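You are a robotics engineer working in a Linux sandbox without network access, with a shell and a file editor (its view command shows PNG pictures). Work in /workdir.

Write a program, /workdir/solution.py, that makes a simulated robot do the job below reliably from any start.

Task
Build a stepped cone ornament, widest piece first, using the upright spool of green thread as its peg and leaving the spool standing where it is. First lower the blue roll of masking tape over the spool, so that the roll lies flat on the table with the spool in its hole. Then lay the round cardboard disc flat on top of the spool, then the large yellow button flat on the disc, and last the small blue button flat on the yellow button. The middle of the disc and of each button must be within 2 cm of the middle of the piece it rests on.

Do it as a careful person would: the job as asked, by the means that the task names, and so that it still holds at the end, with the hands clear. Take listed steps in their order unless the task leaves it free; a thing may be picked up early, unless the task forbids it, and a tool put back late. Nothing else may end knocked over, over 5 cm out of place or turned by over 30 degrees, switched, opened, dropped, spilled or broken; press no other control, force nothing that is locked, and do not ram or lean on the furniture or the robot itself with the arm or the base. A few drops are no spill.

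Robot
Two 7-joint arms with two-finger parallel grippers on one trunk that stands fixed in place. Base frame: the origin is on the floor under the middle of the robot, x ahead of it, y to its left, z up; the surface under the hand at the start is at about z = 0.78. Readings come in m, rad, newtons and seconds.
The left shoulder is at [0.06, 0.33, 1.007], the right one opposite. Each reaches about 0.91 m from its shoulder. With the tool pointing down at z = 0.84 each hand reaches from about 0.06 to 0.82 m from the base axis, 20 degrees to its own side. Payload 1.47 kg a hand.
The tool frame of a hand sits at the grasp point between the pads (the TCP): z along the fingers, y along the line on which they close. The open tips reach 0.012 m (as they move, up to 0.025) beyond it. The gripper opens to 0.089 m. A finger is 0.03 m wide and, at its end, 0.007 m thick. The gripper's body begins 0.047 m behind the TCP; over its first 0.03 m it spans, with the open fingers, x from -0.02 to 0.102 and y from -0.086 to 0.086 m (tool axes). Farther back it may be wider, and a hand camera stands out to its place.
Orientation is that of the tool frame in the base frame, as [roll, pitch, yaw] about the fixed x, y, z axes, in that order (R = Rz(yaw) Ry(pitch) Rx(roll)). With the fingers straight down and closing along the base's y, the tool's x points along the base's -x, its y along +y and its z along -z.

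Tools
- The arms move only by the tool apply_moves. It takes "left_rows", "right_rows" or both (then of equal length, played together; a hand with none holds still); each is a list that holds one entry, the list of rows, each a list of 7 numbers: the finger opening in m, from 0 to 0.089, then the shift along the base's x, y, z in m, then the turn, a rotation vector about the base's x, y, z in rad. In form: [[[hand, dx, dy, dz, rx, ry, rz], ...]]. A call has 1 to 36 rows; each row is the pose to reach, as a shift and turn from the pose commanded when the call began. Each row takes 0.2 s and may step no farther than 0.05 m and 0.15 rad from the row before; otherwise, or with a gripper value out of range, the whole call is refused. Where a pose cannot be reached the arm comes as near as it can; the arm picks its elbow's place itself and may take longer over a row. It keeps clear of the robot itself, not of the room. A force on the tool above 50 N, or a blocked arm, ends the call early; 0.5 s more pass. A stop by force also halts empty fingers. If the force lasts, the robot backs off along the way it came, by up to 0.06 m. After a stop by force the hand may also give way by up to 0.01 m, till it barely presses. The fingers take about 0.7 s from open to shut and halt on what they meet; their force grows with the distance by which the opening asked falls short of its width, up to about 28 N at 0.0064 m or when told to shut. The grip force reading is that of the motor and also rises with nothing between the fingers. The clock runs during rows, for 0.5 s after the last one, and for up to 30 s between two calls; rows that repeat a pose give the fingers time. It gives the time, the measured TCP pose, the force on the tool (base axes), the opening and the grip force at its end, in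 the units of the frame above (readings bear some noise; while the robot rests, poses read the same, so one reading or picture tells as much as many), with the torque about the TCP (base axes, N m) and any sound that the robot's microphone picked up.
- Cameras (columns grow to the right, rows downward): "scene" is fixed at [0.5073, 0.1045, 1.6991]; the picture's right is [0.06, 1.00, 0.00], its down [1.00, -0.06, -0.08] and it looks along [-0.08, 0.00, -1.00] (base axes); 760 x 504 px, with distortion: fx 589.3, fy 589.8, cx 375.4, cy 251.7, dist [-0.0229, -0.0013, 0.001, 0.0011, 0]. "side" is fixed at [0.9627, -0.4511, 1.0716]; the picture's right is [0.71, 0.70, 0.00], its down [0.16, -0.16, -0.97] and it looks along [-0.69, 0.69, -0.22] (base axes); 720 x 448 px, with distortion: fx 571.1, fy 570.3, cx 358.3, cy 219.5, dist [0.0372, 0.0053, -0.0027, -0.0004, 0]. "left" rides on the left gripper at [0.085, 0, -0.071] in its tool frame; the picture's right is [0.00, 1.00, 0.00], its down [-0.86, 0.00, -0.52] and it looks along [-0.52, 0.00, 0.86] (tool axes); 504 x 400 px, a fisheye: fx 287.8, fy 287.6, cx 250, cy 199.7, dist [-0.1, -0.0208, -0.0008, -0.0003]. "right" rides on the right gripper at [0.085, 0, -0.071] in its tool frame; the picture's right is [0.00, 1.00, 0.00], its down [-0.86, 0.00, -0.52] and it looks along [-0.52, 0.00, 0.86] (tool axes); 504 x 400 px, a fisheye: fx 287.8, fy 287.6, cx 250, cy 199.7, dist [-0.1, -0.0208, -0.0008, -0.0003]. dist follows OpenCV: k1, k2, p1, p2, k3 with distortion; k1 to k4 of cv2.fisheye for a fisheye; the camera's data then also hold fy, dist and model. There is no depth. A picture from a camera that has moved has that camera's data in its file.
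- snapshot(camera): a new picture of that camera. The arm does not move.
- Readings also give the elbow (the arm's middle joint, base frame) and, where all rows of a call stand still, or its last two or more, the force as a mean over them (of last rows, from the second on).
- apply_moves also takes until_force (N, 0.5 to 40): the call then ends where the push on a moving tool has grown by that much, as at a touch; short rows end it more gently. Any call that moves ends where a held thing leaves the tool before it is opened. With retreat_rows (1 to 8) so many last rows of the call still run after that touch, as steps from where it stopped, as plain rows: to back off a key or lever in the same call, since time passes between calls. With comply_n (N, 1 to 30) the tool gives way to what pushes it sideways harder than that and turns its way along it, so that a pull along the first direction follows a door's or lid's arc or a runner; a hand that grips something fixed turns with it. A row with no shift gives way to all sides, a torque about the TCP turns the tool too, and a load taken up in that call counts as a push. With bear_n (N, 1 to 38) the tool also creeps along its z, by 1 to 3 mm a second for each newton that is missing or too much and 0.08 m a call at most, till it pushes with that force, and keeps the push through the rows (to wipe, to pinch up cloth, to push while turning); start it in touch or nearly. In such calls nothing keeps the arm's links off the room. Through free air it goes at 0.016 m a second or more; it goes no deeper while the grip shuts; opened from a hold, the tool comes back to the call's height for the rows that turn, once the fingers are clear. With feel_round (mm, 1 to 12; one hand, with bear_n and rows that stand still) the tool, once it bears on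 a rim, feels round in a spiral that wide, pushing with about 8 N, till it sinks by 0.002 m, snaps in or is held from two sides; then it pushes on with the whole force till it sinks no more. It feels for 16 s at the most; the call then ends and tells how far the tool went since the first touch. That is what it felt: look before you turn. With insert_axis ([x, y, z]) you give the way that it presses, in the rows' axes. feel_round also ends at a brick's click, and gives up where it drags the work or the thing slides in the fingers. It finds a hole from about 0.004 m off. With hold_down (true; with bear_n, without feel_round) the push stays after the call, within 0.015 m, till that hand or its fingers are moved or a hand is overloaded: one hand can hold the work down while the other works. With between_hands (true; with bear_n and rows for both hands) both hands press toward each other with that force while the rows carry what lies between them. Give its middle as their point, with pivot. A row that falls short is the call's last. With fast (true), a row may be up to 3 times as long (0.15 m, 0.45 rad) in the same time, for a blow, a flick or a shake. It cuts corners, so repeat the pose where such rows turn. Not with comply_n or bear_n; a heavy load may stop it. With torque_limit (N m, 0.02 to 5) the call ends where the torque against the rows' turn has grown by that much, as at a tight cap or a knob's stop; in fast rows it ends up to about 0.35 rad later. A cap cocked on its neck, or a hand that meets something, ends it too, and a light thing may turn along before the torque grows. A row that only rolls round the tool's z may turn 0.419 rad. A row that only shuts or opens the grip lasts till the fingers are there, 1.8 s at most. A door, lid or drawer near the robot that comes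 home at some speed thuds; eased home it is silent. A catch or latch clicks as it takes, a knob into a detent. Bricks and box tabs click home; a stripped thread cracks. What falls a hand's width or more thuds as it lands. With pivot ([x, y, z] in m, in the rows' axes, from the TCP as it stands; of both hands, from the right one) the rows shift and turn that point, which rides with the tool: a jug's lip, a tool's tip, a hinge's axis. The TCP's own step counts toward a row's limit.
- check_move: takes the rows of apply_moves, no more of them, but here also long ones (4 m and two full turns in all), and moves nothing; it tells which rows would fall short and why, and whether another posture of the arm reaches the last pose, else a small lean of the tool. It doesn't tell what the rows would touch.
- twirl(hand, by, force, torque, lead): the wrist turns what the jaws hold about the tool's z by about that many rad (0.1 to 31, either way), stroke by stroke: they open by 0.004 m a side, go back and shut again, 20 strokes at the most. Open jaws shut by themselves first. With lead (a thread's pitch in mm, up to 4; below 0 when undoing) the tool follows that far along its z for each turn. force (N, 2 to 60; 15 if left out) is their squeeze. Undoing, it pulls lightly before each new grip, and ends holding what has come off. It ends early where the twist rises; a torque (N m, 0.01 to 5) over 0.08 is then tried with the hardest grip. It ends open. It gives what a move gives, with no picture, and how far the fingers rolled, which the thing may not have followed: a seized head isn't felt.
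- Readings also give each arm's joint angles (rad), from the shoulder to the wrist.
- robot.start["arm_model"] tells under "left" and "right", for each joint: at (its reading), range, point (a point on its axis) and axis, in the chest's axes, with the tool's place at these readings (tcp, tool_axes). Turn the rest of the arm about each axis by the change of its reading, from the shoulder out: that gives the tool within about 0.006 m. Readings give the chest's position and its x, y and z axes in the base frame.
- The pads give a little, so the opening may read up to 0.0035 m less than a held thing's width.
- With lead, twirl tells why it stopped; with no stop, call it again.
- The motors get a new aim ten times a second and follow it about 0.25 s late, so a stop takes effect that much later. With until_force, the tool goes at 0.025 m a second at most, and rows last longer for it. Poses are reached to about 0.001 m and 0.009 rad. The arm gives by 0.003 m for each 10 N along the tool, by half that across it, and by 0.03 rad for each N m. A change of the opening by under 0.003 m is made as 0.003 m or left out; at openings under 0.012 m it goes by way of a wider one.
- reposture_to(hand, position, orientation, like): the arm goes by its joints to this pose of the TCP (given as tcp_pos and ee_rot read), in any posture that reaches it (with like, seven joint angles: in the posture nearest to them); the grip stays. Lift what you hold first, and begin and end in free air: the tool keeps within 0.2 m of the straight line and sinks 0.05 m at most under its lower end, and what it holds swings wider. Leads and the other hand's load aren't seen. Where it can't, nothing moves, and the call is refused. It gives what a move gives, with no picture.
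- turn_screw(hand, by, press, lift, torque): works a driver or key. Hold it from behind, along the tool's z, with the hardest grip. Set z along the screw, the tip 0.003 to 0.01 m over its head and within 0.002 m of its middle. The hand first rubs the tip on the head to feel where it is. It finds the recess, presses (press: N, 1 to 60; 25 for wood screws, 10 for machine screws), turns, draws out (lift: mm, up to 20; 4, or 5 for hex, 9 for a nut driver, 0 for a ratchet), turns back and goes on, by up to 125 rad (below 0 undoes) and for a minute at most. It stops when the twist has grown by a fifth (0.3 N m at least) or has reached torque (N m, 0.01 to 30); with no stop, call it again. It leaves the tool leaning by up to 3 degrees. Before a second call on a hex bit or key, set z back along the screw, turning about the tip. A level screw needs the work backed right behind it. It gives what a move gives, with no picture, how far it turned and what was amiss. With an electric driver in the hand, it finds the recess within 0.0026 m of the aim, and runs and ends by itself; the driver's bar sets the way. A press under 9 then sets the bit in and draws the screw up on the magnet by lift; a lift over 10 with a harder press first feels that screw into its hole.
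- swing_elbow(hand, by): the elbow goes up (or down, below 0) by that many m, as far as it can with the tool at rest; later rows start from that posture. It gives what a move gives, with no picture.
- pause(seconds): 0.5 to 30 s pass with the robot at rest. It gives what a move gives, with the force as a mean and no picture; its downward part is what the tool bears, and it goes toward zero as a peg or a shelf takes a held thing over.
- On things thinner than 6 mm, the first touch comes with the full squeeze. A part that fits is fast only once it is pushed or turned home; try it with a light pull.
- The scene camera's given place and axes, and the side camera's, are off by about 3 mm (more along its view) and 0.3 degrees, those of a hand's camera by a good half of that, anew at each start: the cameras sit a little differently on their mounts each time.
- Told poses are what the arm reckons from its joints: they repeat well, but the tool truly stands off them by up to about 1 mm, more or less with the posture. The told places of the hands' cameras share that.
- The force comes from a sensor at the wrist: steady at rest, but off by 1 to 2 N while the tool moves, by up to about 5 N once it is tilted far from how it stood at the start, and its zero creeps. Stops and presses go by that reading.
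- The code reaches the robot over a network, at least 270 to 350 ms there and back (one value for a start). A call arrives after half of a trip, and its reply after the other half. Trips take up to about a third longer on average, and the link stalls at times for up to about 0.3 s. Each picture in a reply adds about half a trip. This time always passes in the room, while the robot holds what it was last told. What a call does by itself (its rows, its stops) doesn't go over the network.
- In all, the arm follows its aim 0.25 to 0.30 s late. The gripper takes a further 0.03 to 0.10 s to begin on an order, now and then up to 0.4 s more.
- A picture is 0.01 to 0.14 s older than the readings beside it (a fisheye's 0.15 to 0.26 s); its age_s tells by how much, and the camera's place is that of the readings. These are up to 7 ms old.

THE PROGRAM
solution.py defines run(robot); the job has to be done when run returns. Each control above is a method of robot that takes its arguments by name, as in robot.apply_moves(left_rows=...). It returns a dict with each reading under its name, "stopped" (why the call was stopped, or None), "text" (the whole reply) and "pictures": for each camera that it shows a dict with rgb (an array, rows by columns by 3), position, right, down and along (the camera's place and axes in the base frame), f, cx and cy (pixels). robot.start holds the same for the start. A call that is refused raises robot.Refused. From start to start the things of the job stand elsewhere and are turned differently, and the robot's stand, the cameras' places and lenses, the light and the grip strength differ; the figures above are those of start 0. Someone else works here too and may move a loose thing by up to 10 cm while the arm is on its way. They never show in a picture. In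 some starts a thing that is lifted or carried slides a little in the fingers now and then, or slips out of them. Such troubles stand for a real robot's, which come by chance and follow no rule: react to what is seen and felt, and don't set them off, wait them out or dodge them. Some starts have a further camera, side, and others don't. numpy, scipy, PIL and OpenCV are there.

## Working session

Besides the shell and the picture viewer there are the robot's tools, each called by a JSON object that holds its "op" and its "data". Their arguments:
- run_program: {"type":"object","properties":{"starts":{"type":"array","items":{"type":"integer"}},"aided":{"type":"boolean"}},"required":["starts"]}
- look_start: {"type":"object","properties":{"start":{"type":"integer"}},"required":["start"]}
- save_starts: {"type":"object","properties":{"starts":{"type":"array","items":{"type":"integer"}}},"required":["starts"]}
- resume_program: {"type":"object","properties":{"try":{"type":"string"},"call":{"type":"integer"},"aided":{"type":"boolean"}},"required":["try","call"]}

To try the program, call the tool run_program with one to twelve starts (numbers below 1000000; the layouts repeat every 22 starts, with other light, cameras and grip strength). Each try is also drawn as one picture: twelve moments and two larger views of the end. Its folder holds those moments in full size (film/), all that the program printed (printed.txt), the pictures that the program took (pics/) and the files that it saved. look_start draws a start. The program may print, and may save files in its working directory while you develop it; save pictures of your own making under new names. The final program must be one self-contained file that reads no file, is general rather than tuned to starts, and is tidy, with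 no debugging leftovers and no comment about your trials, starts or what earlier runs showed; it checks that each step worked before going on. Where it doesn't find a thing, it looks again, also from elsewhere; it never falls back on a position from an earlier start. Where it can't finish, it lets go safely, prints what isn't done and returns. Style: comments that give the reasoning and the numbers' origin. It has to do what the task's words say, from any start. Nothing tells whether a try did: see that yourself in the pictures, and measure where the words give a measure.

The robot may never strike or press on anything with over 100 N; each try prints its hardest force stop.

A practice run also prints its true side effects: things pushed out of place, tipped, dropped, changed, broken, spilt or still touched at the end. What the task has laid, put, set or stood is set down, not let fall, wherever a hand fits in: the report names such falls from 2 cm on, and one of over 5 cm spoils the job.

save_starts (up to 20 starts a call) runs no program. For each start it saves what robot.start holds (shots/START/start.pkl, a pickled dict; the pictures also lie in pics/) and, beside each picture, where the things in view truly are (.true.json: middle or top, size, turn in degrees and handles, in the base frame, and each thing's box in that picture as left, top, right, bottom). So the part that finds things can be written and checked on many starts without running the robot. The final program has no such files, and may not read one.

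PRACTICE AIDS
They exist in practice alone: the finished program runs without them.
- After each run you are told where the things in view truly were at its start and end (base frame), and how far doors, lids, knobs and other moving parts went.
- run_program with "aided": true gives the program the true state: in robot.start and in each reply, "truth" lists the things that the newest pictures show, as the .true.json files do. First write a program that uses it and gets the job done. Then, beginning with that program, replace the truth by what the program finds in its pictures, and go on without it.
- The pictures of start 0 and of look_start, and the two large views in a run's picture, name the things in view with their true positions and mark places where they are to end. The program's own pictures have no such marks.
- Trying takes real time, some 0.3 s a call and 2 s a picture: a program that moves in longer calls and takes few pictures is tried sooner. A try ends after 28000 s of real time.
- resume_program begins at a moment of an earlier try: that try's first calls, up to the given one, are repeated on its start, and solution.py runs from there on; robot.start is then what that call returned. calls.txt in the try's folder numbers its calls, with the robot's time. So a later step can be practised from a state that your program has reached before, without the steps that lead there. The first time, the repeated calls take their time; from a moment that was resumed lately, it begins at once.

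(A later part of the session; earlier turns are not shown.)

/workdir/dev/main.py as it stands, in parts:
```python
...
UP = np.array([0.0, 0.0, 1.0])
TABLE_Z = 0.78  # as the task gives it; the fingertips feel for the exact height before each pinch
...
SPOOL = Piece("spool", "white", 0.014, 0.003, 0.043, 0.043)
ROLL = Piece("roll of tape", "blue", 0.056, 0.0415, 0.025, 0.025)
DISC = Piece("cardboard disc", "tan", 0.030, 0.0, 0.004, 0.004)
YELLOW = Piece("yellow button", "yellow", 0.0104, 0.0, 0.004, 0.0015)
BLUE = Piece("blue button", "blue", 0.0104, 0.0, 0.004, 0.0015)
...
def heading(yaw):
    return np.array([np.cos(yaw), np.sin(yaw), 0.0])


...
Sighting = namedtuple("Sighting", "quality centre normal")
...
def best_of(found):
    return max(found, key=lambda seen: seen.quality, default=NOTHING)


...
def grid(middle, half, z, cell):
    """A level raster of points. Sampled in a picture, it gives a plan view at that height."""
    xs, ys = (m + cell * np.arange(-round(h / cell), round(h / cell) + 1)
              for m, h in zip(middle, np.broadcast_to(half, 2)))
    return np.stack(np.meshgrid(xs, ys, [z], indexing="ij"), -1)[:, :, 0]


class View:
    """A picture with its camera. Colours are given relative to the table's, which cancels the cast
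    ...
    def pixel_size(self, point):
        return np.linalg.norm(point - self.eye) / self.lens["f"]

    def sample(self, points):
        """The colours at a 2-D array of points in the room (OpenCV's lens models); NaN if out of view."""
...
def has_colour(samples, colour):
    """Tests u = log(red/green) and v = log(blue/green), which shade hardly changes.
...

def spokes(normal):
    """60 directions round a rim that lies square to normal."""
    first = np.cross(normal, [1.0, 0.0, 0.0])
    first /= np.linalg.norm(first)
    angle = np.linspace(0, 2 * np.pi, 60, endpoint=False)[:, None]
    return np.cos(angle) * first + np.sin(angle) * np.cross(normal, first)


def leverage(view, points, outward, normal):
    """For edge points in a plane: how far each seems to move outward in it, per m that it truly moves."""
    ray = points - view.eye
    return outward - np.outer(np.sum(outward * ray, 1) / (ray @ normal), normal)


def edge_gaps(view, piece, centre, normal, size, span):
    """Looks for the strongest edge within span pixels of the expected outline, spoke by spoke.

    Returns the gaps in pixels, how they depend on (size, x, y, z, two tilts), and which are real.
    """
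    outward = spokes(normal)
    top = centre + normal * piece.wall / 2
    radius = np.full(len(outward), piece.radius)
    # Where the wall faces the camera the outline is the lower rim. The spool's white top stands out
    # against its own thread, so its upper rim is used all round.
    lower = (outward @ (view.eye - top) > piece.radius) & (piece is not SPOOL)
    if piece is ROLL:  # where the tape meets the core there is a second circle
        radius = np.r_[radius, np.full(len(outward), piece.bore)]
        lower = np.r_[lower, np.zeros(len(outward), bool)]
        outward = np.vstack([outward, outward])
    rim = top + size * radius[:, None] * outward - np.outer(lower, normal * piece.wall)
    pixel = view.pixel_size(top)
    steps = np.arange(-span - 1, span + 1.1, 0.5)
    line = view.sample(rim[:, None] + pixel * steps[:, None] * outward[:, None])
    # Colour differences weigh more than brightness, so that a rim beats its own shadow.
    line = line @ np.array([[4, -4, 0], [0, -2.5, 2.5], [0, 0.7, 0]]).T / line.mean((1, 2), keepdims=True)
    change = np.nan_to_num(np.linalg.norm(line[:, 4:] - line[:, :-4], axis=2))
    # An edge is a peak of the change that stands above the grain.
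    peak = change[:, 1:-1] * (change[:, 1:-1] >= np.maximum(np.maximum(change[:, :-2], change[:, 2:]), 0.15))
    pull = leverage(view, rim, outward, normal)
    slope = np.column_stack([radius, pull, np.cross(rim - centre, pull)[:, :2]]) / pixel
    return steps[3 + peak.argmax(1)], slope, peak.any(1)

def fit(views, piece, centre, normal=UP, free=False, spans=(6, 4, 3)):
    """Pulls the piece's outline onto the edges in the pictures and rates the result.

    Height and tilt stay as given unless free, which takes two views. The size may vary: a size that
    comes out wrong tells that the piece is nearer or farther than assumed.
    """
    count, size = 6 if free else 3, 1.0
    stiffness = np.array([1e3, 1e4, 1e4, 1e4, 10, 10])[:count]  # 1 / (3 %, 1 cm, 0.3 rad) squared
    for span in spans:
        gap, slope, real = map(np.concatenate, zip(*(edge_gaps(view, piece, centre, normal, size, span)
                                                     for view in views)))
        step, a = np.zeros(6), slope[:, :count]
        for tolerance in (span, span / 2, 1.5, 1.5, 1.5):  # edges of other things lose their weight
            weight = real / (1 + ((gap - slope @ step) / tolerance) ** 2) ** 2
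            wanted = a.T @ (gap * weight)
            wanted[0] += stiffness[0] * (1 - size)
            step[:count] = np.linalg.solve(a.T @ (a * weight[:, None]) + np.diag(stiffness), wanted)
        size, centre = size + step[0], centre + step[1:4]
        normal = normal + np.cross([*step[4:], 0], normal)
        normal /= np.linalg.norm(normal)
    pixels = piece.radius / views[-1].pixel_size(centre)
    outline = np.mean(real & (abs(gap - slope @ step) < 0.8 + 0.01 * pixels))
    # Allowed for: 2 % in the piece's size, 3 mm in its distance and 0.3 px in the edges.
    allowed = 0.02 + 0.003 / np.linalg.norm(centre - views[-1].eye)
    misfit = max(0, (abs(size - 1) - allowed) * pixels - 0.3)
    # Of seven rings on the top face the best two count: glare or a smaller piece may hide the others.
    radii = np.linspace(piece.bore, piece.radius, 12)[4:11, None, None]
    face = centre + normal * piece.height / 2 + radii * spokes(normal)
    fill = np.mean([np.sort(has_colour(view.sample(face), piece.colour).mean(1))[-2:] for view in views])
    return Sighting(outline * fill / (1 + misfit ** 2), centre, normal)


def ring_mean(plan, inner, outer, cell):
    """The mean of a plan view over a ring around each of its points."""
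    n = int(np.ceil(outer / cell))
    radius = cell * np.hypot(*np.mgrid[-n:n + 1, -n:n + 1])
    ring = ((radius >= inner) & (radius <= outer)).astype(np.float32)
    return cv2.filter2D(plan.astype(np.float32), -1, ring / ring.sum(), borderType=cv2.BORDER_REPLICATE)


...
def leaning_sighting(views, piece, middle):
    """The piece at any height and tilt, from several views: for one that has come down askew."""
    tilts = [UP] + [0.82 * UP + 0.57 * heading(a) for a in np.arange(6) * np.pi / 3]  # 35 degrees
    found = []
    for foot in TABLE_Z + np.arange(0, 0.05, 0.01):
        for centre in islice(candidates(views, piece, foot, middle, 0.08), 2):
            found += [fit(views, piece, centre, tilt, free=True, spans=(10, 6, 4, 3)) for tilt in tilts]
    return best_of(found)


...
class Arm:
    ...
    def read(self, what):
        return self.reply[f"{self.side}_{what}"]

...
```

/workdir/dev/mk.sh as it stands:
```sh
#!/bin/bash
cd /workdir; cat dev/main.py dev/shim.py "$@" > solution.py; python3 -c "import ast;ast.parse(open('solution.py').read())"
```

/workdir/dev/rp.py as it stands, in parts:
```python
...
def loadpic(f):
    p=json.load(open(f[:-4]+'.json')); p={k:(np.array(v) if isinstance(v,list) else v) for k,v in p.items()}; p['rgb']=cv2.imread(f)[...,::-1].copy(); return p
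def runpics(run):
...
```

View /tmp/a.png

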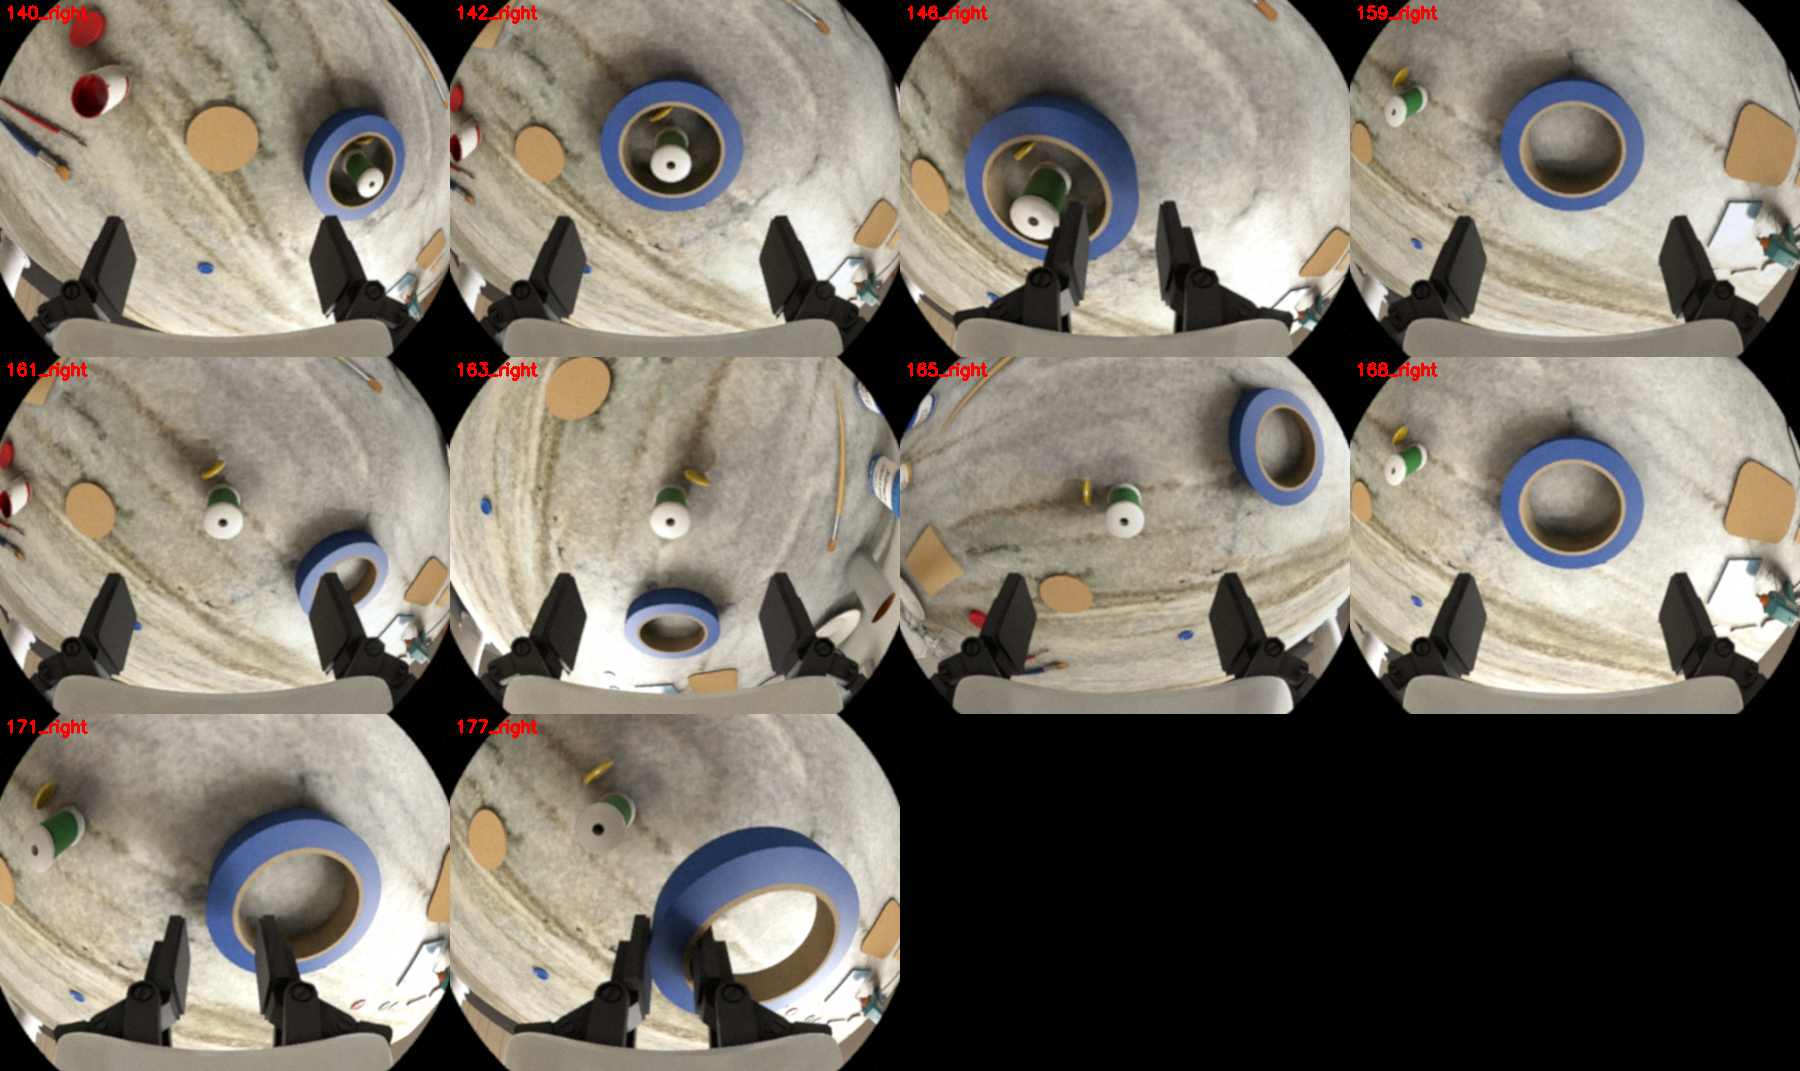

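```bash
cd /workdir && cat > /tmp/st.py <<'E'
import sys,time; sys.path.insert(0,'dev')
import numpy as np, cv2, main as M
from main import *
from rp import *
def standing_sighting(views, piece, middle, upper=True, w=1.0, tilts=(65,90)):
    cell, found = 0.001, []
    n = int(1.5 * piece.radius / cell) + 4
    for tilt in np.radians(tilts):
        points = grid(middle, 0.05 + piece.radius, TABLE_Z + piece.radius * np.sin(tilt), cell)
        masks = [has_colour(view.sample(points), piece.colour).astype(np.float32) for view in views]
        for normal in np.sin(tilt) * spokes(UP)[::2] + np.cos(tilt) * UP:
            rim = piece.radius * spokes(normal)
            rim = np.vstack([rim + normal * piece.height / 2, rim - normal * piece.height / 2])
            score = 0
            for view, mask in zip(views, masks):
                ray = middle - view.eye
                shadow = np.round((rim - np.outer(rim[:, 2] / ray[2], ray))[:, 1::-1] / cell).astype(int) + n
                def draw(p): return cv2.fillConvexPoly(np.zeros((2 * n + 1,) * 2, np.float32), cv2.convexHull(p), 1.0)
                whole = draw(shadow)
                inside = draw(shadow[rim[:, 2] > -0.002]) if upper else whole
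                beside = cv2.dilate(inside, np.ones((9, 9))) * (1 - cv2.dilate(whole, np.ones((3, 3))))
                score += cv2.filter2D(mask, -1, inside / inside.sum() - w * beside / beside.sum()) / len(views)
            found.append(Sighting(score.max(), points.reshape(-1, 3)[score.argmax()], normal))
    return best_of(found)
def views(run, names):
    d='runs/'+run+'/pics/'
    out=[]
    for n in names:
        f=glob.glob(d+n+'_*.png')[0]; cam=f[:-4].split('_')[-1]
        out.append(View(loadpic(f),View(loadpic(d+'000_'+cam+'.png')).table_colour))
    return out
R=runpics('031_start17'); n17=[R[k]['file'].split('/')[-1][:3] for k in (67,69,71)]
cases=[('025_start236',['106','108','111'],DISC,[0.747,0.086,0.825],[0.736,0.066,0.808]),
('031_start17',n17,DISC,[0.5503,0.0268,0.825],[0.561,0.009,0.808]),
('031_start19',['161','163','165'],YELLOW,[0.652,-0.054,0.80],[0.676,-0.035,0.791]),
('031_start19',['081','084','086'],YELLOW,[0.654,-0.030,0.782],[0.676,-0.035,0.791]),
('031_start19',['161','163','165'],BLUE,[0.652,-0.054,0.80],None),
('031_start19',['161','163','165'],DISC,[0.652,-0.054,0.80],None),
('031_start19',['081','084','086'],BLUE,[0.654,-0.030,0.782],None),
('031_start19',['081','084','086'],DISC,[0.654,-0.030,0.782],None),
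('024_start222',['129','131','134'],DISC,[0.667,0.039,0.782],None),
('024_start222',['129','131','134'],YELLOW,[0.667,0.039,0.782],None),
('024_start222',['129','131','134'],BLUE,[0.667,0.039,0.782],None),
('024_start222',['141','144','146'],YELLOW,[0.66,0.50,0.782],None),
('025_start236',['106','108','111'],YELLOW,[0.747,0.086,0.825],None),
('025_start236',['106','108','111'],BLUE,[0.747,0.086,0.825],None),
]
if __name__=='__main__':
  for run,ns,piece,g,T in cases:
    V=views(run,ns)
    for upper in (True,False):
        t=time.time(); s=standing_sighting(V,piece,np.array(g),upper); s2=standing_sighting(V,piece,s.centre,upper)
        print(run,ns[0],piece.name[:4],upper,*[f"| q{x.quality:.2f} {((x.centre-(T or g))*1000).round(0)} az{np.degrees(np.arctan2(x.normal[1],x.normal[0])):.0f} t{np.degrees(np.arccos(x.normal[2])):.0f}" for x in (s,s2)],'TRUE' if T else '',f"{time.time()-t:.1f}s")
E
python /tmp/st.py; grep -A1 "#71 picture" runs/031_start17/trace.txt
```

```text
025_start236 106 card True | q0.56 [ 1.  5. -1.] az-114 t65 | q0.57 [ 0.  7. -1.] az-114 t65 TRUE 0.7s
025_start236 106 card False | q0.56 [ 2.  4. -1.] az-114 t65 | q0.55 [ 3.  4. -1.] az-114 t65 TRUE 0.7s
031_start17 087 card True | q0.74 [-5. -1. -1.] az-42 t65 | q0.76 [-6.  1. -1.] az-42 t65 TRUE 0.7s
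031_start17 087 card False | q0.69 [-3. -0. -1.] az-54 t65 | q0.68 [-4.  2. -1.] az-54 t65 TRUE 0.6s
031_start19 161 yell True | q0.78 [ 0. -2. -2.] az-126 t65 | q0.79 [-1.  0. -1.] az-114 t90 TRUE 0.3s
031_start19 161 yell False | q0.73 [-1. -1. -2.] az-126 t65 | q0.70 [ 0. -1. -1.] az-114 t90 TRUE 0.3s
031_start19 081 yell True | q0.34 [-1. -4. -2.] az-114 t65 | q0.36 [-2. -4. -2.] az-114 t65 TRUE 0.3s
031_start19 081 yell False | q0.29 [-1. -4. -2.] az-126 t65 | q0.32 [-2. -3. -2.] az-114 t65 TRUE 0.3s
031_start19 161 blue True | q0.00 [-60. -60. -11.] az90 t65 | q0.60 [ -52. -118.  -11.] az-6 t65  0.3s
031_start19 161 blue False | q0.00 [-60. -60. -11.] az90 t65 | q0.46 [ -52. -116.  -11.] az126 t65  0.3s
031_start19 161 card True | q0.27 [-42.  80.  10.] az102 t90 | q0.53 [-45. 102.   7.] az126 t65  0.6s
031_start19 161 card False | q0.26 [-43.  79.  10.] az114 t90 | q0.62 [-52. 106.   7.] az-30 t65  0.6s
031_start19 081 blue True | q0.50 [ 47. -16.   7.] az90 t65 | q0.53 [ 46. -15.   7.] az90 t65  0.3s
031_start19 081 blue False | q0.48 [42. -3.  7.] az42 t65 | q0.46 [ 46. -14.   7.] az78 t65  0.3s
031_start19 081 card True | q0.79 [-17. -25.  25.] az-6 t65 | q0.76 [ -6. -39.  25.] az66 t65  0.6s
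031_start19 081 card False | q0.51 [-17. -28.  25.] az6 t65 | q0.54 [ -7. -37.  25.] az54 t65  0.6s
024_start222 129 card True | q0.60 [-80. -34.  25.] az-6 t65 | q0.54 [-88. -43.  25.] az-30 t65  0.6s
024_start222 129 card False | q0.65 [-80. -34.  25.] az-6 t65 | q0.63 [-84. -35.  28.] az-174 t90  0.6s
024_start222 129 yell True | q0.34 [ 4. -1.  8.] az102 t90 | q0.34 [ 4. -1.  8.] az102 t90  0.3s
024_start222 129 yell False | q0.31 [ 4. -1.  8.] az102 t90 | q0.31 [ 4. -1.  8.] az102 t90  0.3s
024_start222 129 blue True | q0.53 [60. 16.  7.] az-90 t65 | q0.53 [58. 16.  7.] az-90 t65  0.3s
024_start222 129 blue False | q0.48 [-44.  43.   7.] az-30 t65 | q0.50 [-47.  29.   8.] az174 t90  0.3s
024_start222 141 yell True | q0.25 [ 54. -27.   7.] az102 t65 | q0.62 [85.  5.  7.] az-174 t65  0.3s
024_start222 141 yell False | q0.24 [ 54. -27.   7.] az102 t65 | q0.60 [85.  6.  7.] az-174 t65  0.3s
025_start236 106 yell True | q0.65 [-32. -39. -36.] az66 t65 | q0.68 [-31. -37. -36.] az54 t65  0.3s
025_start236 106 yell False | q0.58 [-32. -40. -36.] az78 t65 | q0.60 [-32. -36. -36.] az30 t65  0.3s
025_start236 106 blue True | q0.54 [-14. -50. -36.] az-78 t65 | q0.59 [-14. -51. -36.] az6 t65  0.3s
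025_start236 106 blue False | q0.51 [-13. -50. -36.] az-90 t65 | q0.53 [-18. -52. -35.] az-114 t90  0.3s
    #71 picture left
      truth maskin [0.5500 0.0250 0.7920] t0; cardbo [0.5610 0.0090 0.8080] t67; thread [0.5490 0.0270 0.8010] t0; button [0.5720 -0.0150 0.8070] t0; button [0.3460 0.0700 0.7820] t0
```

```bash
cd /workdir && cp dev/main.py dev/main_riders.py && python - <<'E'
p='dev/main.py'; s=open(p).read()
a=s.index('def spokes(normal):'); b=s.index('def ring_mean(')
s=s[:a]+'''def spokes(normal):
    """60 directions round a rim that lies square to normal."""
    first = np.cross(normal, np.eye(3)[abs(normal[:2]).argmin()])
    first /= np.linalg.norm(first)
    angle = np.linspace(0, 2 * np.pi, 60, endpoint=False)[:, None]
    return np.cos(angle) * first + np.sin(angle) * np.cross(normal, first)


def leverage(view, points, outward, normal):
    """For edge points in a plane: how far each seems to move outward in it, per m that it truly moves."""
    ray = points - view.eye
    return outward - np.outer(np.sum(outward * ray, 1) / (ray @ normal), normal)


def edge_gaps(view, piece, centre, normal, size, span):
    """Looks for the strongest edge within span pixels of the expected outline, spoke by spoke.

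    Returns the gaps in pixels, how they depend on (size, x, y, z, three turns), and which are real.
    """
    normal = np.copysign(1, normal @ (view.eye - centre)) * normal  # of the face that the camera sees
    outward = spokes(normal)
    top = centre + normal * piece.wall / 2
    radius = np.full(len(outward), piece.radius)
    # Where the wall faces the camera the outline is the lower rim. The spool's white top stands out
    # against its own thread, so its upper rim is used all round.
    lower = (outward @ (view.eye - top) > piece.radius) & (piece is not SPOOL)
    if piece is ROLL:  # where the tape meets the core there is a second circle
        radius = np.r_[radius, np.full(len(outward), piece.bore)]
        lower = np.r_[lower, np.zeros(len(outward), bool)]
        outward = np.vstack([outward, outward])
    rim = top + size * radius[:, None] * outward - np.outer(lower, normal * piece.wall)
    across = np.cross(rim - view.eye, np.cross(normal, outward))  # square to the outline as it is seen
    across /= np.linalg.norm(across, axis=1, keepdims=True)
    pixel = view.pixel_size(top)
    steps = np.arange(-span - 1, span + 1.1, 0.5)
    line = view.sample(rim[:, None] + pixel * steps[:, None] * across[:, None])
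    # Colour differences weigh more than brightness, so that a rim beats its own shadow.
    line = line @ np.array([[4, -4, 0], [0, -2.5, 2.5], [0, 0.7, 0]]).T / line.mean((1, 2), keepdims=True)
    change = np.nan_to_num(np.linalg.norm(line[:, 4:] - line[:, :-4], axis=2))
    # An edge is a peak of the change that stands above the grain.
    peak = change[:, 1:-1] * (change[:, 1:-1] >= np.maximum(np.maximum(change[:, :-2], change[:, 2:]), 0.15))
    slope = np.column_stack([radius * np.sum(across * outward, 1), across, np.cross(rim - centre, across)]) / pixel
    return steps[3 + peak.argmax(1)], slope, peak.any(1)


'''+s[s.index('def fit('):b]+s[b:]
s=s.replace("count, size = 6 if free else 3, 1.0","count, size = 7 if free else 3, 1.0")
s=s.replace("np.array([1e3, 1e4, 1e4, 1e4, 10, 10])[:count]","np.array([1e3, 1e4, 1e4, 1e4, 10, 10, 10])[:count]")
s=s.replace("step, a = np.zeros(6), slope","step, a = np.zeros(7), slope")
s=s.replace("normal = normal + np.cross([*step[4:], 0], normal)\n        normal /= np.linalg.norm(normal)","normal = Rotation.from_rotvec(step[4:]).apply(normal)")
s=s.replace("return Sighting(outline * fill / (1 + misfit ** 2), centre, normal)","return Sighting(outline * fill / (1 + misfit ** 2), centre, np.copysign(1, normal[2]) * normal)")
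s=s.replace('''    tilts = [UP] + [0.82 * UP + 0.57 * heading(a) for a in np.arange(6) * np.pi / 3]  # 35 degrees
''','''    tilts = [UP, *(0.82 * UP + 0.57 * spokes(UP)[::10]), *(0.34 * UP + 0.94 * spokes(UP)[::5])]  # 35, 70 degrees
''')
open(p,'w').write(s)
E
cat > /tmp/st2.py <<'E'
import sys; sys.path.insert(0,'/tmp')
from st import *
for run,ns,piece,g,T in cases:
    V=views(run,ns)
    t=time.time(); x=leaning_sighting(V,piece,np.array(g))
    print(run,ns[0],piece.name[:4],f"| q{x.quality:.2f} {((x.centre-(T or g))*1000).round(0)} z{x.centre[2]:.3f} az{np.degrees(np.arctan2(x.normal[1],x.normal[0])):.0f} t{np.degrees(np.arccos(x.normal[2])):.0f}",'TRUE' if T else '',f"{time.time()-t:.1f}s")
E
python /tmp/st2.py; cat dev/evs.sh; cat dev/evalrun.py; cat dev/ev.py | head -50
```

```text
025_start236 106 card | q0.59 [ 3.  2. -9.] z0.799 az-122 t64 TRUE 1.0s
031_start17 087 card | q0.78 [0. 0. 1.] z0.809 az-56 t67 TRUE 0.9s
031_start19 161 yell | q0.73 [ 0. -1. -0.] z0.791 az61 t86 TRUE 0.8s
031_start19 081 yell | q0.20 [-0. -1. -1.] z0.790 az59 t84 TRUE 0.2s
031_start19 161 blue | q0.61 [  -2. -102.  -11.] z0.789 az-107 t72  0.7s
031_start19 161 card | q0.96 [-62. 115. -18.] z0.782 az172 t4  1.0s
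031_start19 081 blue | q0.52 [ 52. -13.  13.] z0.795 az-166 t84  0.9s
031_start19 081 card | q0.93 [  0. -24.  44.] z0.826 az-126 t4  0.9s
024_start222 129 card | q1.00 [-108.  -40.   -1.] z0.781 az-165 t4  1.0s
024_start222 129 yell | q0.33 [ 1. -0.  1.] z0.783 az49 t11  0.9s
024_start222 129 blue | q0.33 [53.  0. 29.] z0.811 az-38 t50  0.8s
024_start222 141 yell | q0.60 [84. 12. 10.] z0.792 az9 t89  0.9s
025_start236 106 yell | q0.56 [-28. -35. -24.] z0.801 az-51 t4  0.9s
025_start236 106 blue | q0.44 [-38. -15.  -8.] z0.817 az-164 t88  0.9s
#!/bin/bash
python3 /workdir/dev/ev.py | awk '{k=$1" "$2; sub(/n *[0-9]+ med/,""); split($6,a,"@"); split($7,b,"@"); printf "%s %s/%s/%s,%s | ", k, $3,$5,a[1],b[1]; if($2=="blue"||($1=="stage"&&$2=="yellow")) print ""}' | grep "${1:-.}"
import sys,glob; sys.path.insert(0,'/workdir/dev')
from common import *; from vision import *; from sheet import pics; from refcheck import loadpic
import collections
res=collections.defaultdict(list)
PP={p.name:p for p in(ROLL,DISC,YELLOW,BLUE)}; below={'roll':None,'disc':'roll','yellow':'disc','blue':'yellow'}
for run in sorted(glob.glob('runs/006_*')+['runs/004_start0']):
    N={c:View(loadpic(run+f"/pics/000_{c}.png")).neutral for c in('left','right','scene')}
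    for l,f in pics(run):
        v=View(loadpic(f),N[l['cam']])
        for name in [l['piece']]+([below[l['piece']]] if l['label']=='carry' and below[l['piece']] else []):
            piece=PP[name]; c=np.array(l['where'][name])
            S=sightings(v,piece,c[2]-piece.height/2,c[:2],(0.12,0.12))
            tr=[x for x in S if np.linalg.norm(x.centre-c)<0.015]; fa=[x for x in S if np.linalg.norm(x.centre-c)>=0.015]
            res[name,l['label']+('' if name==l['piece'] else '_support')].append((run,tr[0].quality if tr else 0,np.linalg.norm(tr[0].centre-c) if tr else np.nan,fa[0].quality if fa else 0,tr[0].info if tr else None))
for k,v in sorted(res.items()):
    print(k,'q',np.sort([x[1] for x in v]).round(2),'err',np.round(np.nanmax([x[2] for x in v]+[0])*1000,1),'false',round(max(x[3] for x in v),2),'worst',min(v,key=lambda x:x[1])[4])
"""rates true and false sightings over the pictures of aided runs"""
import sys,os,pickle; sys.path.insert(0,'/workdir/dev')
from rp import *; import main as M
from multiprocessing import Pool
cv2.setNumThreads(1)
N={'thread':M.SPOOL,'maskin':M.ROLL,'cardbo':M.DISC}
SH={M.SPOOL:'spool',M.ROLL:'roll',M.DISC:'disc',M.YELLOW:'yellow',M.BLUE:'blue'}
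def one(run):
    R=runpics(run); out=[]; ref={}; last={}; seen=set()
    for n,r in R.items():
        cam=r['cam']; T={}; B=[c for a,c,t in r['truth'] if a=='button']
        for a,c,t in r['truth']:
            if a in N: T[N[a]]=c
        if not last:   # colours from the first scene picture
            v=M.View(loadpic(r['file'])); 
            for c in B:
                f=c+0.007*M.spokes(M.UP)[None]
                for p in (M.YELLOW,M.BLUE):
                    if M.has_colour(v.sample(f),p.colour).mean()>0.15: T[p]=c
            if M.YELLOW not in T or M.BLUE not in T:
                if len(B)>=2: T[M.YELLOW],T[M.BLUE]=B[0],B[1]
        elif len(B)>=2:
            a,b=B[0],B[1]
            if M.YELLOW in last and M.BLUE in last and min(np.linalg.norm(a-last[M.BLUE]),np.linalg.norm(b-last[M.YELLOW]))<min(np.linalg.norm(a-last[M.YELLOW]),np.linalg.norm(b-last[M.BLUE])): a,b=b,a
            T[M.YELLOW],T[M.BLUE]=a,b
        elif B and M.YELLOW in last:
            p=min((M.YELLOW,M.BLUE),key=lambda p:np.linalg.norm(B[0]-last[p])); T[p]=B[0]
        last.update(T)
        if cam=='side': continue
        if cam not in ref: ref[cam]=M.View(loadpic(f'/workdir/runs/{run}/pics/000_{cam}.png')).table_colour
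        p=loadpic(r['file']); 
        key=(cam,tuple(np.round(p['position']/0.03)),tuple(np.round(p['right']*3)),tuple(tuple(np.round(c/0.03)) for c in last.values()))
        if key in seen: continue
        seen.add(key); v=M.View(p,ref[cam])
        if cam=='scene': kind='scene'; tcp=M.AREA_MIDDLE
        else:
            xt=-0.86*p['down']-0.52*p['along']; zt=-0.52*p['down']+0.86*p['along']; tcp=p['position']-0.085*xt+0.071*zt
            kind='look' if tcp[2]>0.905 else 'low'
        for piece,c in T.items():
            d=M.apart(c,tcp); k=kind
            covered=any(o is not piece and o.radius>=piece.radius and last[o][2]>c[2]+0.002 and M.apart(last[o],c)<0.02 for o in last)
            if kind=='low':
                if not r['next'].startswith('recheck '+piece.name): continue
                k='hover' if d<0.06 else 'stage'
            elif kind=='look':
                if d>0.13: continue
                k='look' if d<0.06 else 'oblique'
            if covered: continue
            foot=c[2]-piece.height/2; foot=min((0.78,0.805,0.823,0.827,0.831),key=lambda z:abs(z-foot))
            s=M.best_of([s for s in M.level_sightings(v,piece,foot,c,0.012) if M.apart(s.centre,c)<0.015])
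```

```bash
cd /workdir && sed -n 50,90p dev/evalrun.py; cat dev/evalstart.py; ls runs | grep -E "^0(1[5-9]|2[0-1]|3[01])" | sed 's/_.*//' | uniq -c; nproc
```

```text
import sys,time; sys.path.insert(0,'/workdir/dev')
from common import *; from vision import *
import collections
res=collections.defaultdict(list)
for s in range(40):
    d,_=load(s); T=truth(s)
    for cam,p in d['pictures'].items():
        v=View(p)
        for piece in (ROLL,DISC,YELLOW,BLUE):
            t0=time.time(); S=sightings(v,piece,TABLE_Z); dt=time.time()-t0
            tr=[x for x in S if np.linalg.norm(x.centre-T[piece.name])<0.015]; fa=[x for x in S if np.linalg.norm(x.centre-T[piece.name])>=0.015]
            u=project(p,T[piece.name]); H,W=p['rgb'].shape[:2]; vis=0<u[0]<W and 0<u[1]<H
            res[cam,piece.name].append((s,vis,tr[0].quality if tr else 0,np.linalg.norm(tr[0].centre-T[piece.name]) if tr else np.nan,fa[0].quality if fa else 0,fa[0].centre.round(2) if fa else None,dt,tr[0].info if tr else None,fa[0].info if fa else None))
for k,v in sorted(res.items()):
    q=np.array([x[2] for x in v if x[1]]); e=np.array([x[3] for x in v]); f=np.array([x[4] for x in v])
    print(k,'n',len(q),'true q pct',np.percentile(q,[0,10,25,50,90]).round(2),'err',np.nanpercentile(e*1000,[50,100]).round(1),'false',np.sort(f)[::-1][:5].round(2),'t',round(np.mean([x[6] for x in v]),3))
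    print('     median res',np.median([x[7][2] for x in v if x[7]]))
    for x in v:
        if x[4]>0.6 or (k[0]=='scene' and x[2]<0.7): print('    ',x[0],x[1],round(x[2],2),x[7],'false',round(x[4],2),x[5],x[8])
      6 015
      6 016
      6 017
      3 018
      4 019
      5 020
      3 021
     12 030
      8 031
2
```

```bash
cd /workdir && sed -n '50,$p' dev/ev.py; wc -l dev/ev.py
```

```text
            s=M.best_of([s for s in M.level_sightings(v,piece,foot,c,0.012) if M.apart(s.centre,c)<0.015])
            out.append((k,SH[piece],run,n,s.quality,float(M.apart(s.centre,c)),c))
        if kind!='low':
            for piece in M.PIECES:
                if piece not in last: continue
                F=M.level_sightings(v,piece,0.78,tcp,M.AREA_HALF if kind=='scene' else 0.13)
                if kind=='look':
                    for b in M.PIECES[:M.PIECES.index(piece)]:
                        if b in last and piece is not M.ROLL and M.apart(last[b],tcp)<0.13: F+=M.level_sightings(v,piece,last[b][2]+b.height/2,last[b],b.radius)
                ray=(last[piece]-v.eye)/np.linalg.norm(last[piece]-v.eye)
                off=lambda s:np.linalg.norm(np.cross(s.centre-last[piece],ray))
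                s=M.best_of([s for s in F if off(s)>0.016])
                out.append(('F'+kind,SH[piece],run,n,s.quality,0,s.centre))
                if kind=='look':
                    s=M.best_of([s for s in F if off(s)<=0.016 and abs(s.centre[2]-last[piece][2])>0.012])
                    out.append(('Fheight',SH[piece],run,n,s.quality,0,s.centre))
    return out
if __name__=='__main__':
    runs=[r for r in sorted(os.listdir('/workdir/runs')) if os.path.exists(f'/workdir/runs/{r}/trace.txt') and 'truth' in open(f'/workdir/runs/{r}/trace.txt').read() and r>='008' and not os.path.exists(f'/workdir/runs/{r}/skip')]
    with Pool(os.cpu_count()) as P: O=sum(P.map(one,runs,1),[])
    pickle.dump(O,open('/tmp/ev.pkl','wb'))
    for k in ('scene','look','oblique','hover','stage','Fscene','Flook','Fheight'):
        for nm in SH.values():
            o=sorted([x for x in O if x[0]==k and x[1]==nm],key=lambda x:x[4],reverse=k[0]=='F')
            if o: print(f'{k:8}{nm:7}n{len(o):4} med {o[len(o)//2][4]:.2f} p10 {o[len(o)//10][4]:.2f}',' '.join(f'{x[4]:.2f}@{x[2].replace("_start","/")}#{x[3]}' for x in o[:3]), '' if k[0]=='F' else f'err {1000*np.median([x[5] for x in o]):.1f}/{1000*max([0]+[x[5] for x in o if x[4]>0.45]):.1f}')
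74 dev/ev.py
```

```bash
cd /workdir && for d in runs/030_* runs/031_*; do touch $d/skip; done; sed -i 's/^from rp import \*; import main as M/from rp import *; import importlib; M=importlib.import_module(os.environ.get("MOD","main"))/' dev/ev.py && time (MOD=main_riders python dev/ev.py > /tmp/ev_old.txt) && cut -c1-110 /tmp/ev_old.txt
```

```text
scene   spool  n  31 med 0.97 p10 0.85 0.58@011/28#5 0.80@011/18#5 0.82@010/11#5 err 4.6/11.1
scene   roll   n  31 med 1.00 p10 0.93 0.88@011/28#27 0.93@009/7#5 0.93@010/13#5 err 4.7/11.7
scene   disc   n  31 med 1.00 p10 1.00 0.00@011/28#5 0.00@011/28#27 1.00@008/0#5 err 5.1/11.7
scene   yellow n  31 med 1.00 p10 1.00 0.05@011/32#5 1.00@008/0#5 1.00@009/1#5 err 5.0/11.8
scene   blue   n  31 med 1.00 p10 1.00 0.68@011/32#5 1.00@008/0#5 1.00@009/1#5 err 5.3/11.9
look    spool  n  65 med 0.94 p10 0.87 0.73@010/13#24 0.75@009/1#24 0.75@011/38#24 err 1.4/4.6
look    roll   n 153 med 0.90 p10 0.85 0.61@026/236#43 0.82@010/6#42 0.83@009/1#42 err 1.4/5.4
look    disc   n 126 med 0.92 p10 0.88 0.83@011/34#82 0.85@009/5#42 0.85@009/5#78 err 1.4/6.0
look    yellow n  70 med 0.98 p10 0.90 0.00@010/9#78 0.74@009/5#60 0.80@009/9#232 err 1.5/5.6
look    blue   n  68 med 1.00 p10 0.98 0.95@009/6#94 0.95@010/14#62 0.97@008/0#85 err 1.6/5.6
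oblique spool  n   6 med 0.92 p10 0.00 0.00@009/10#9 0.00@011/17#9 0.00@011/32#9 err 21.8/3.9
oblique roll   n  22 med 0.87 p10 0.83 0.69@009/8#66 0.80@010/9#62 0.83@009/6#354 err 1.4/5.2
oblique disc   n  22 med 0.88 p10 0.77 0.60@011/18#26 0.64@011/18#7 0.77@011/32#9 err 1.3/5.6
oblique yellow n  58 med 0.98 p10 0.52 0.29@010/6#7 0.30@009/6#7 0.33@009/6#42 err 1.2/4.9
oblique blue   n  53 med 0.98 p10 0.77 0.00@011/32#26 0.00@011/32#33 0.10@009/10#26 err 2.0/5.8
hover   spool  n   7 med 0.93 p10 0.88 0.88@009/7#34 0.88@011/32#17 0.90@009/2#21 err 1.0/1.9
hover   roll   n  31 med 0.82 p10 0.80 0.79@009/7#29 0.80@009/8#12 0.80@011/21#12 err 1.8/4.0
hover   disc   n  32 med 0.95 p10 0.88 0.78@011/19#36 0.80@010/12#31 0.87@026/236#46 err 1.6/5.6
hover   yellow n  30 med 0.97 p10 0.80 0.45@009/10#47 0.52@009/7#64 0.78@011/19#54 err 1.6/5.5
hover   blue   n  34 med 0.87 p10 0.73 0.67@009/6#186 0.70@009/6#374 0.71@009/6#357 err 2.0/5.8
stage   spool  n  52 med 0.93 p10 0.87 0.68@011/38#17 0.68@026/236#17 0.80@009/10#17 err 1.8/5.0
stage   disc   n  33 med 0.95 p10 0.87 0.43@011/16#29 0.43@011/19#29 0.87@009/3#55 err 1.8/5.4
stage   yellow n  30 med 0.97 p10 0.63 0.31@010/9#72 0.53@009/6#72 0.56@010/6#85 err 2.1/4.6
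stage   blue   n   1 med 1.00 p10 1.00 1.00@010/15#65 err 1.3/1.3
Fscene  spool  n  31 med 0.23 p10 0.27 0.38@009/4#5 0.38@010/4#5 0.28@009/6#5 
Fscene  roll   n  31 med 0.03 p10 0.05 0.07@010/15#5 0.06@009/6#5 0.05@010/6#5 
Fscene  disc   n  31 med 0.35 p10 0.38 0.45@011/19#5 0.40@009/5#5 0.40@009/8#5 
Fscene  yellow n  31 med 0.02 p10 0.33 0.48@011/34#5 0.35@009/2#5 0.34@011/17#5 
Fscene  blue   n  31 med 0.45 p10 0.48 0.53@011/38#5 0.50@009/5#5 0.48@009/2#5 
Flook   spool  n 302 med 0.00 p10 0.00 0.13@010/15#60 0.12@010/15#24 0.12@010/15#42 
Flook   roll   n 302 med 0.00 p10 0.02 0.04@010/15#9 0.04@010/9#24 0.04@009/9#24 
Flook   disc   n 302 med 0.16 p10 0.33 0.40@009/6#60 0.38@009/6#388 0.37@009/6#563 
Flook   yellow n 302 med 0.00 p10 0.08 0.40@009/1#24 0.37@009/9#24 0.30@011/19#24 
Flook   blue   n 302 med 0.32 p10 0.37 0.50@026/236#43 0.47@009/6#561 0.45@009/2#11 
Fheight spool  n 302 med 0.00 p10 0.00 0.00@008/0#7 0.00@008/0#9 0.00@008/0#24 
Fheight roll   n 302 med 0.00 p10 0.00 0.00@008/0#7 0.00@008/0#9 0.00@008/0#24 
Fheight disc   n 302 med 0.00 p10 0.28 0.37@011/18#64 0.35@009/6#390 0.35@026/236#43 
Fheight yellow n 302 med 0.00 p10 0.48 0.78@010/9#62 0.75@009/6#202 0.72@009/9#62 
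Fheight blue   n 302 med 0.00 p10 0.24 0.62@026/236#98 0.60@010/9#78 0.58@011/17#82 
real	0m28.435s
user	0m51.219s
sys	0m1.438s
```

```bash
cd /workdir && time (python dev/ev.py > /tmp/ev_new.txt) && cut -c1-110 /tmp/ev_new.txt
```

```text
scene   spool  n  31 med 0.97 p10 0.85 0.55@011/28#5 0.80@011/18#5 0.82@010/11#5 err 4.6/11.1
scene   roll   n  31 med 1.00 p10 0.93 0.88@011/28#27 0.93@009/7#5 0.93@010/13#5 err 4.8/11.7
scene   disc   n  31 med 1.00 p10 1.00 0.00@011/28#5 0.00@011/28#27 1.00@008/0#5 err 5.1/11.7
scene   yellow n  31 med 1.00 p10 1.00 0.01@011/32#5 1.00@008/0#5 1.00@009/1#5 err 5.0/11.8
scene   blue   n  31 med 1.00 p10 1.00 0.68@011/32#5 1.00@008/0#5 1.00@009/1#5 err 5.3/11.8
look    spool  n  65 med 0.95 p10 0.87 0.73@010/13#24 0.75@009/1#24 0.75@011/38#24 err 1.5/4.6
look    roll   n 153 med 0.90 p10 0.85 0.61@026/236#43 0.82@010/6#42 0.82@010/6#91 err 1.4/5.4
look    disc   n 126 med 0.93 p10 0.88 0.85@009/5#42 0.87@011/34#64 0.87@011/38#42 err 1.4/6.0
look    yellow n  70 med 0.98 p10 0.90 0.00@010/9#78 0.73@009/5#60 0.83@009/9#232 err 1.5/5.6
look    blue   n  68 med 1.00 p10 0.98 0.89@009/5#78 0.95@010/14#62 0.97@009/6#354 err 1.6/5.6
oblique spool  n   6 med 0.91 p10 0.00 0.00@009/10#9 0.00@011/17#9 0.00@011/32#9 err 21.8/3.8
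oblique roll   n  22 med 0.87 p10 0.84 0.69@009/8#66 0.82@010/9#62 0.84@009/9#62 err 1.4/5.2
oblique disc   n  22 med 0.92 p10 0.72 0.60@011/18#26 0.64@011/18#7 0.72@011/32#9 err 1.3/5.6
oblique yellow n  58 med 1.00 p10 0.59 0.31@010/6#7 0.32@009/6#42 0.32@009/6#7 err 1.2/5.0
oblique blue   n  53 med 1.00 p10 0.83 0.00@011/32#26 0.00@011/32#33 0.01@009/10#26 err 2.0/5.7
hover   spool  n   7 med 0.93 p10 0.89 0.89@009/7#34 0.90@011/32#17 0.92@009/2#21 err 1.0/1.9
hover   roll   n  31 med 0.82 p10 0.81 0.80@009/7#29 0.80@009/8#12 0.80@011/34#13 err 1.8/4.0
hover   disc   n  32 med 0.95 p10 0.87 0.83@010/12#31 0.85@011/18#31 0.87@011/19#36 err 1.7/6.3
hover   yellow n  30 med 0.97 p10 0.83 0.38@009/10#47 0.53@009/7#64 0.82@011/19#54 err 1.6/5.5
hover   blue   n  34 med 0.92 p10 0.81 0.72@009/6#374 0.74@009/6#357 0.78@009/5#65 err 2.1/6.7
stage   spool  n  52 med 0.94 p10 0.88 0.70@026/236#17 0.72@011/38#17 0.80@009/10#17 err 1.8/5.0
stage   disc   n  33 med 0.95 p10 0.90 0.15@011/19#29 0.45@011/16#29 0.87@009/3#55 err 1.8/5.4
stage   yellow n  30 med 0.97 p10 0.63 0.31@010/9#72 0.49@009/6#72 0.61@010/6#85 err 2.1/4.5
stage   blue   n   1 med 1.00 p10 1.00 1.00@010/15#65 err 1.3/1.3
Fscene  spool  n  31 med 0.23 p10 0.27 0.38@009/4#5 0.38@010/4#5 0.27@010/15#5 
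Fscene  roll   n  31 med 0.03 p10 0.05 0.07@010/15#5 0.07@009/6#5 0.05@011/18#5 
Fscene  disc   n  31 med 0.37 p10 0.40 0.43@011/19#5 0.42@009/3#5 0.40@009/1#5 
Fscene  yellow n  31 med 0.02 p10 0.38 0.57@011/34#5 0.40@011/19#5 0.38@009/2#5 
Fscene  blue   n  31 med 0.45 p10 0.50 0.55@009/1#5 0.52@010/6#5 0.52@011/38#5 
Flook   spool  n 302 med 0.00 p10 0.00 0.13@010/15#60 0.12@010/15#24 0.12@010/15#42 
Flook   roll   n 302 med 0.00 p10 0.03 0.04@010/9#24 0.04@009/9#24 0.04@010/15#9 
Flook   disc   n 302 med 0.18 p10 0.33 0.40@009/6#113 0.39@009/6#62 0.39@010/6#62 
Flook   yellow n 302 med 0.00 p10 0.08 0.40@009/1#24 0.34@011/19#24 0.31@009/9#24 
Flook   blue   n 302 med 0.33 p10 0.38 0.50@008/0#7 0.50@010/13#7 0.47@009/6#354 
Fheight spool  n 302 med 0.00 p10 0.00 0.00@008/0#7 0.00@008/0#9 0.00@008/0#24 
Fheight roll   n 302 med 0.00 p10 0.00 0.00@008/0#7 0.00@008/0#9 0.00@008/0#24 
Fheight disc   n 302 med 0.00 p10 0.28 0.44@011/18#64 0.35@011/18#44 0.35@011/20#49 
Fheight yellow n 302 med 0.00 p10 0.52 0.82@009/6#354 0.77@009/6#202 0.77@009/9#62 
Fheight blue   n 302 med 0.00 p10 0.24 0.54@011/16#85 0.54@009/8#84 0.48@009/5#78 
real	0m29.657s
user	0m53.865s
sys	0m1.386s
```

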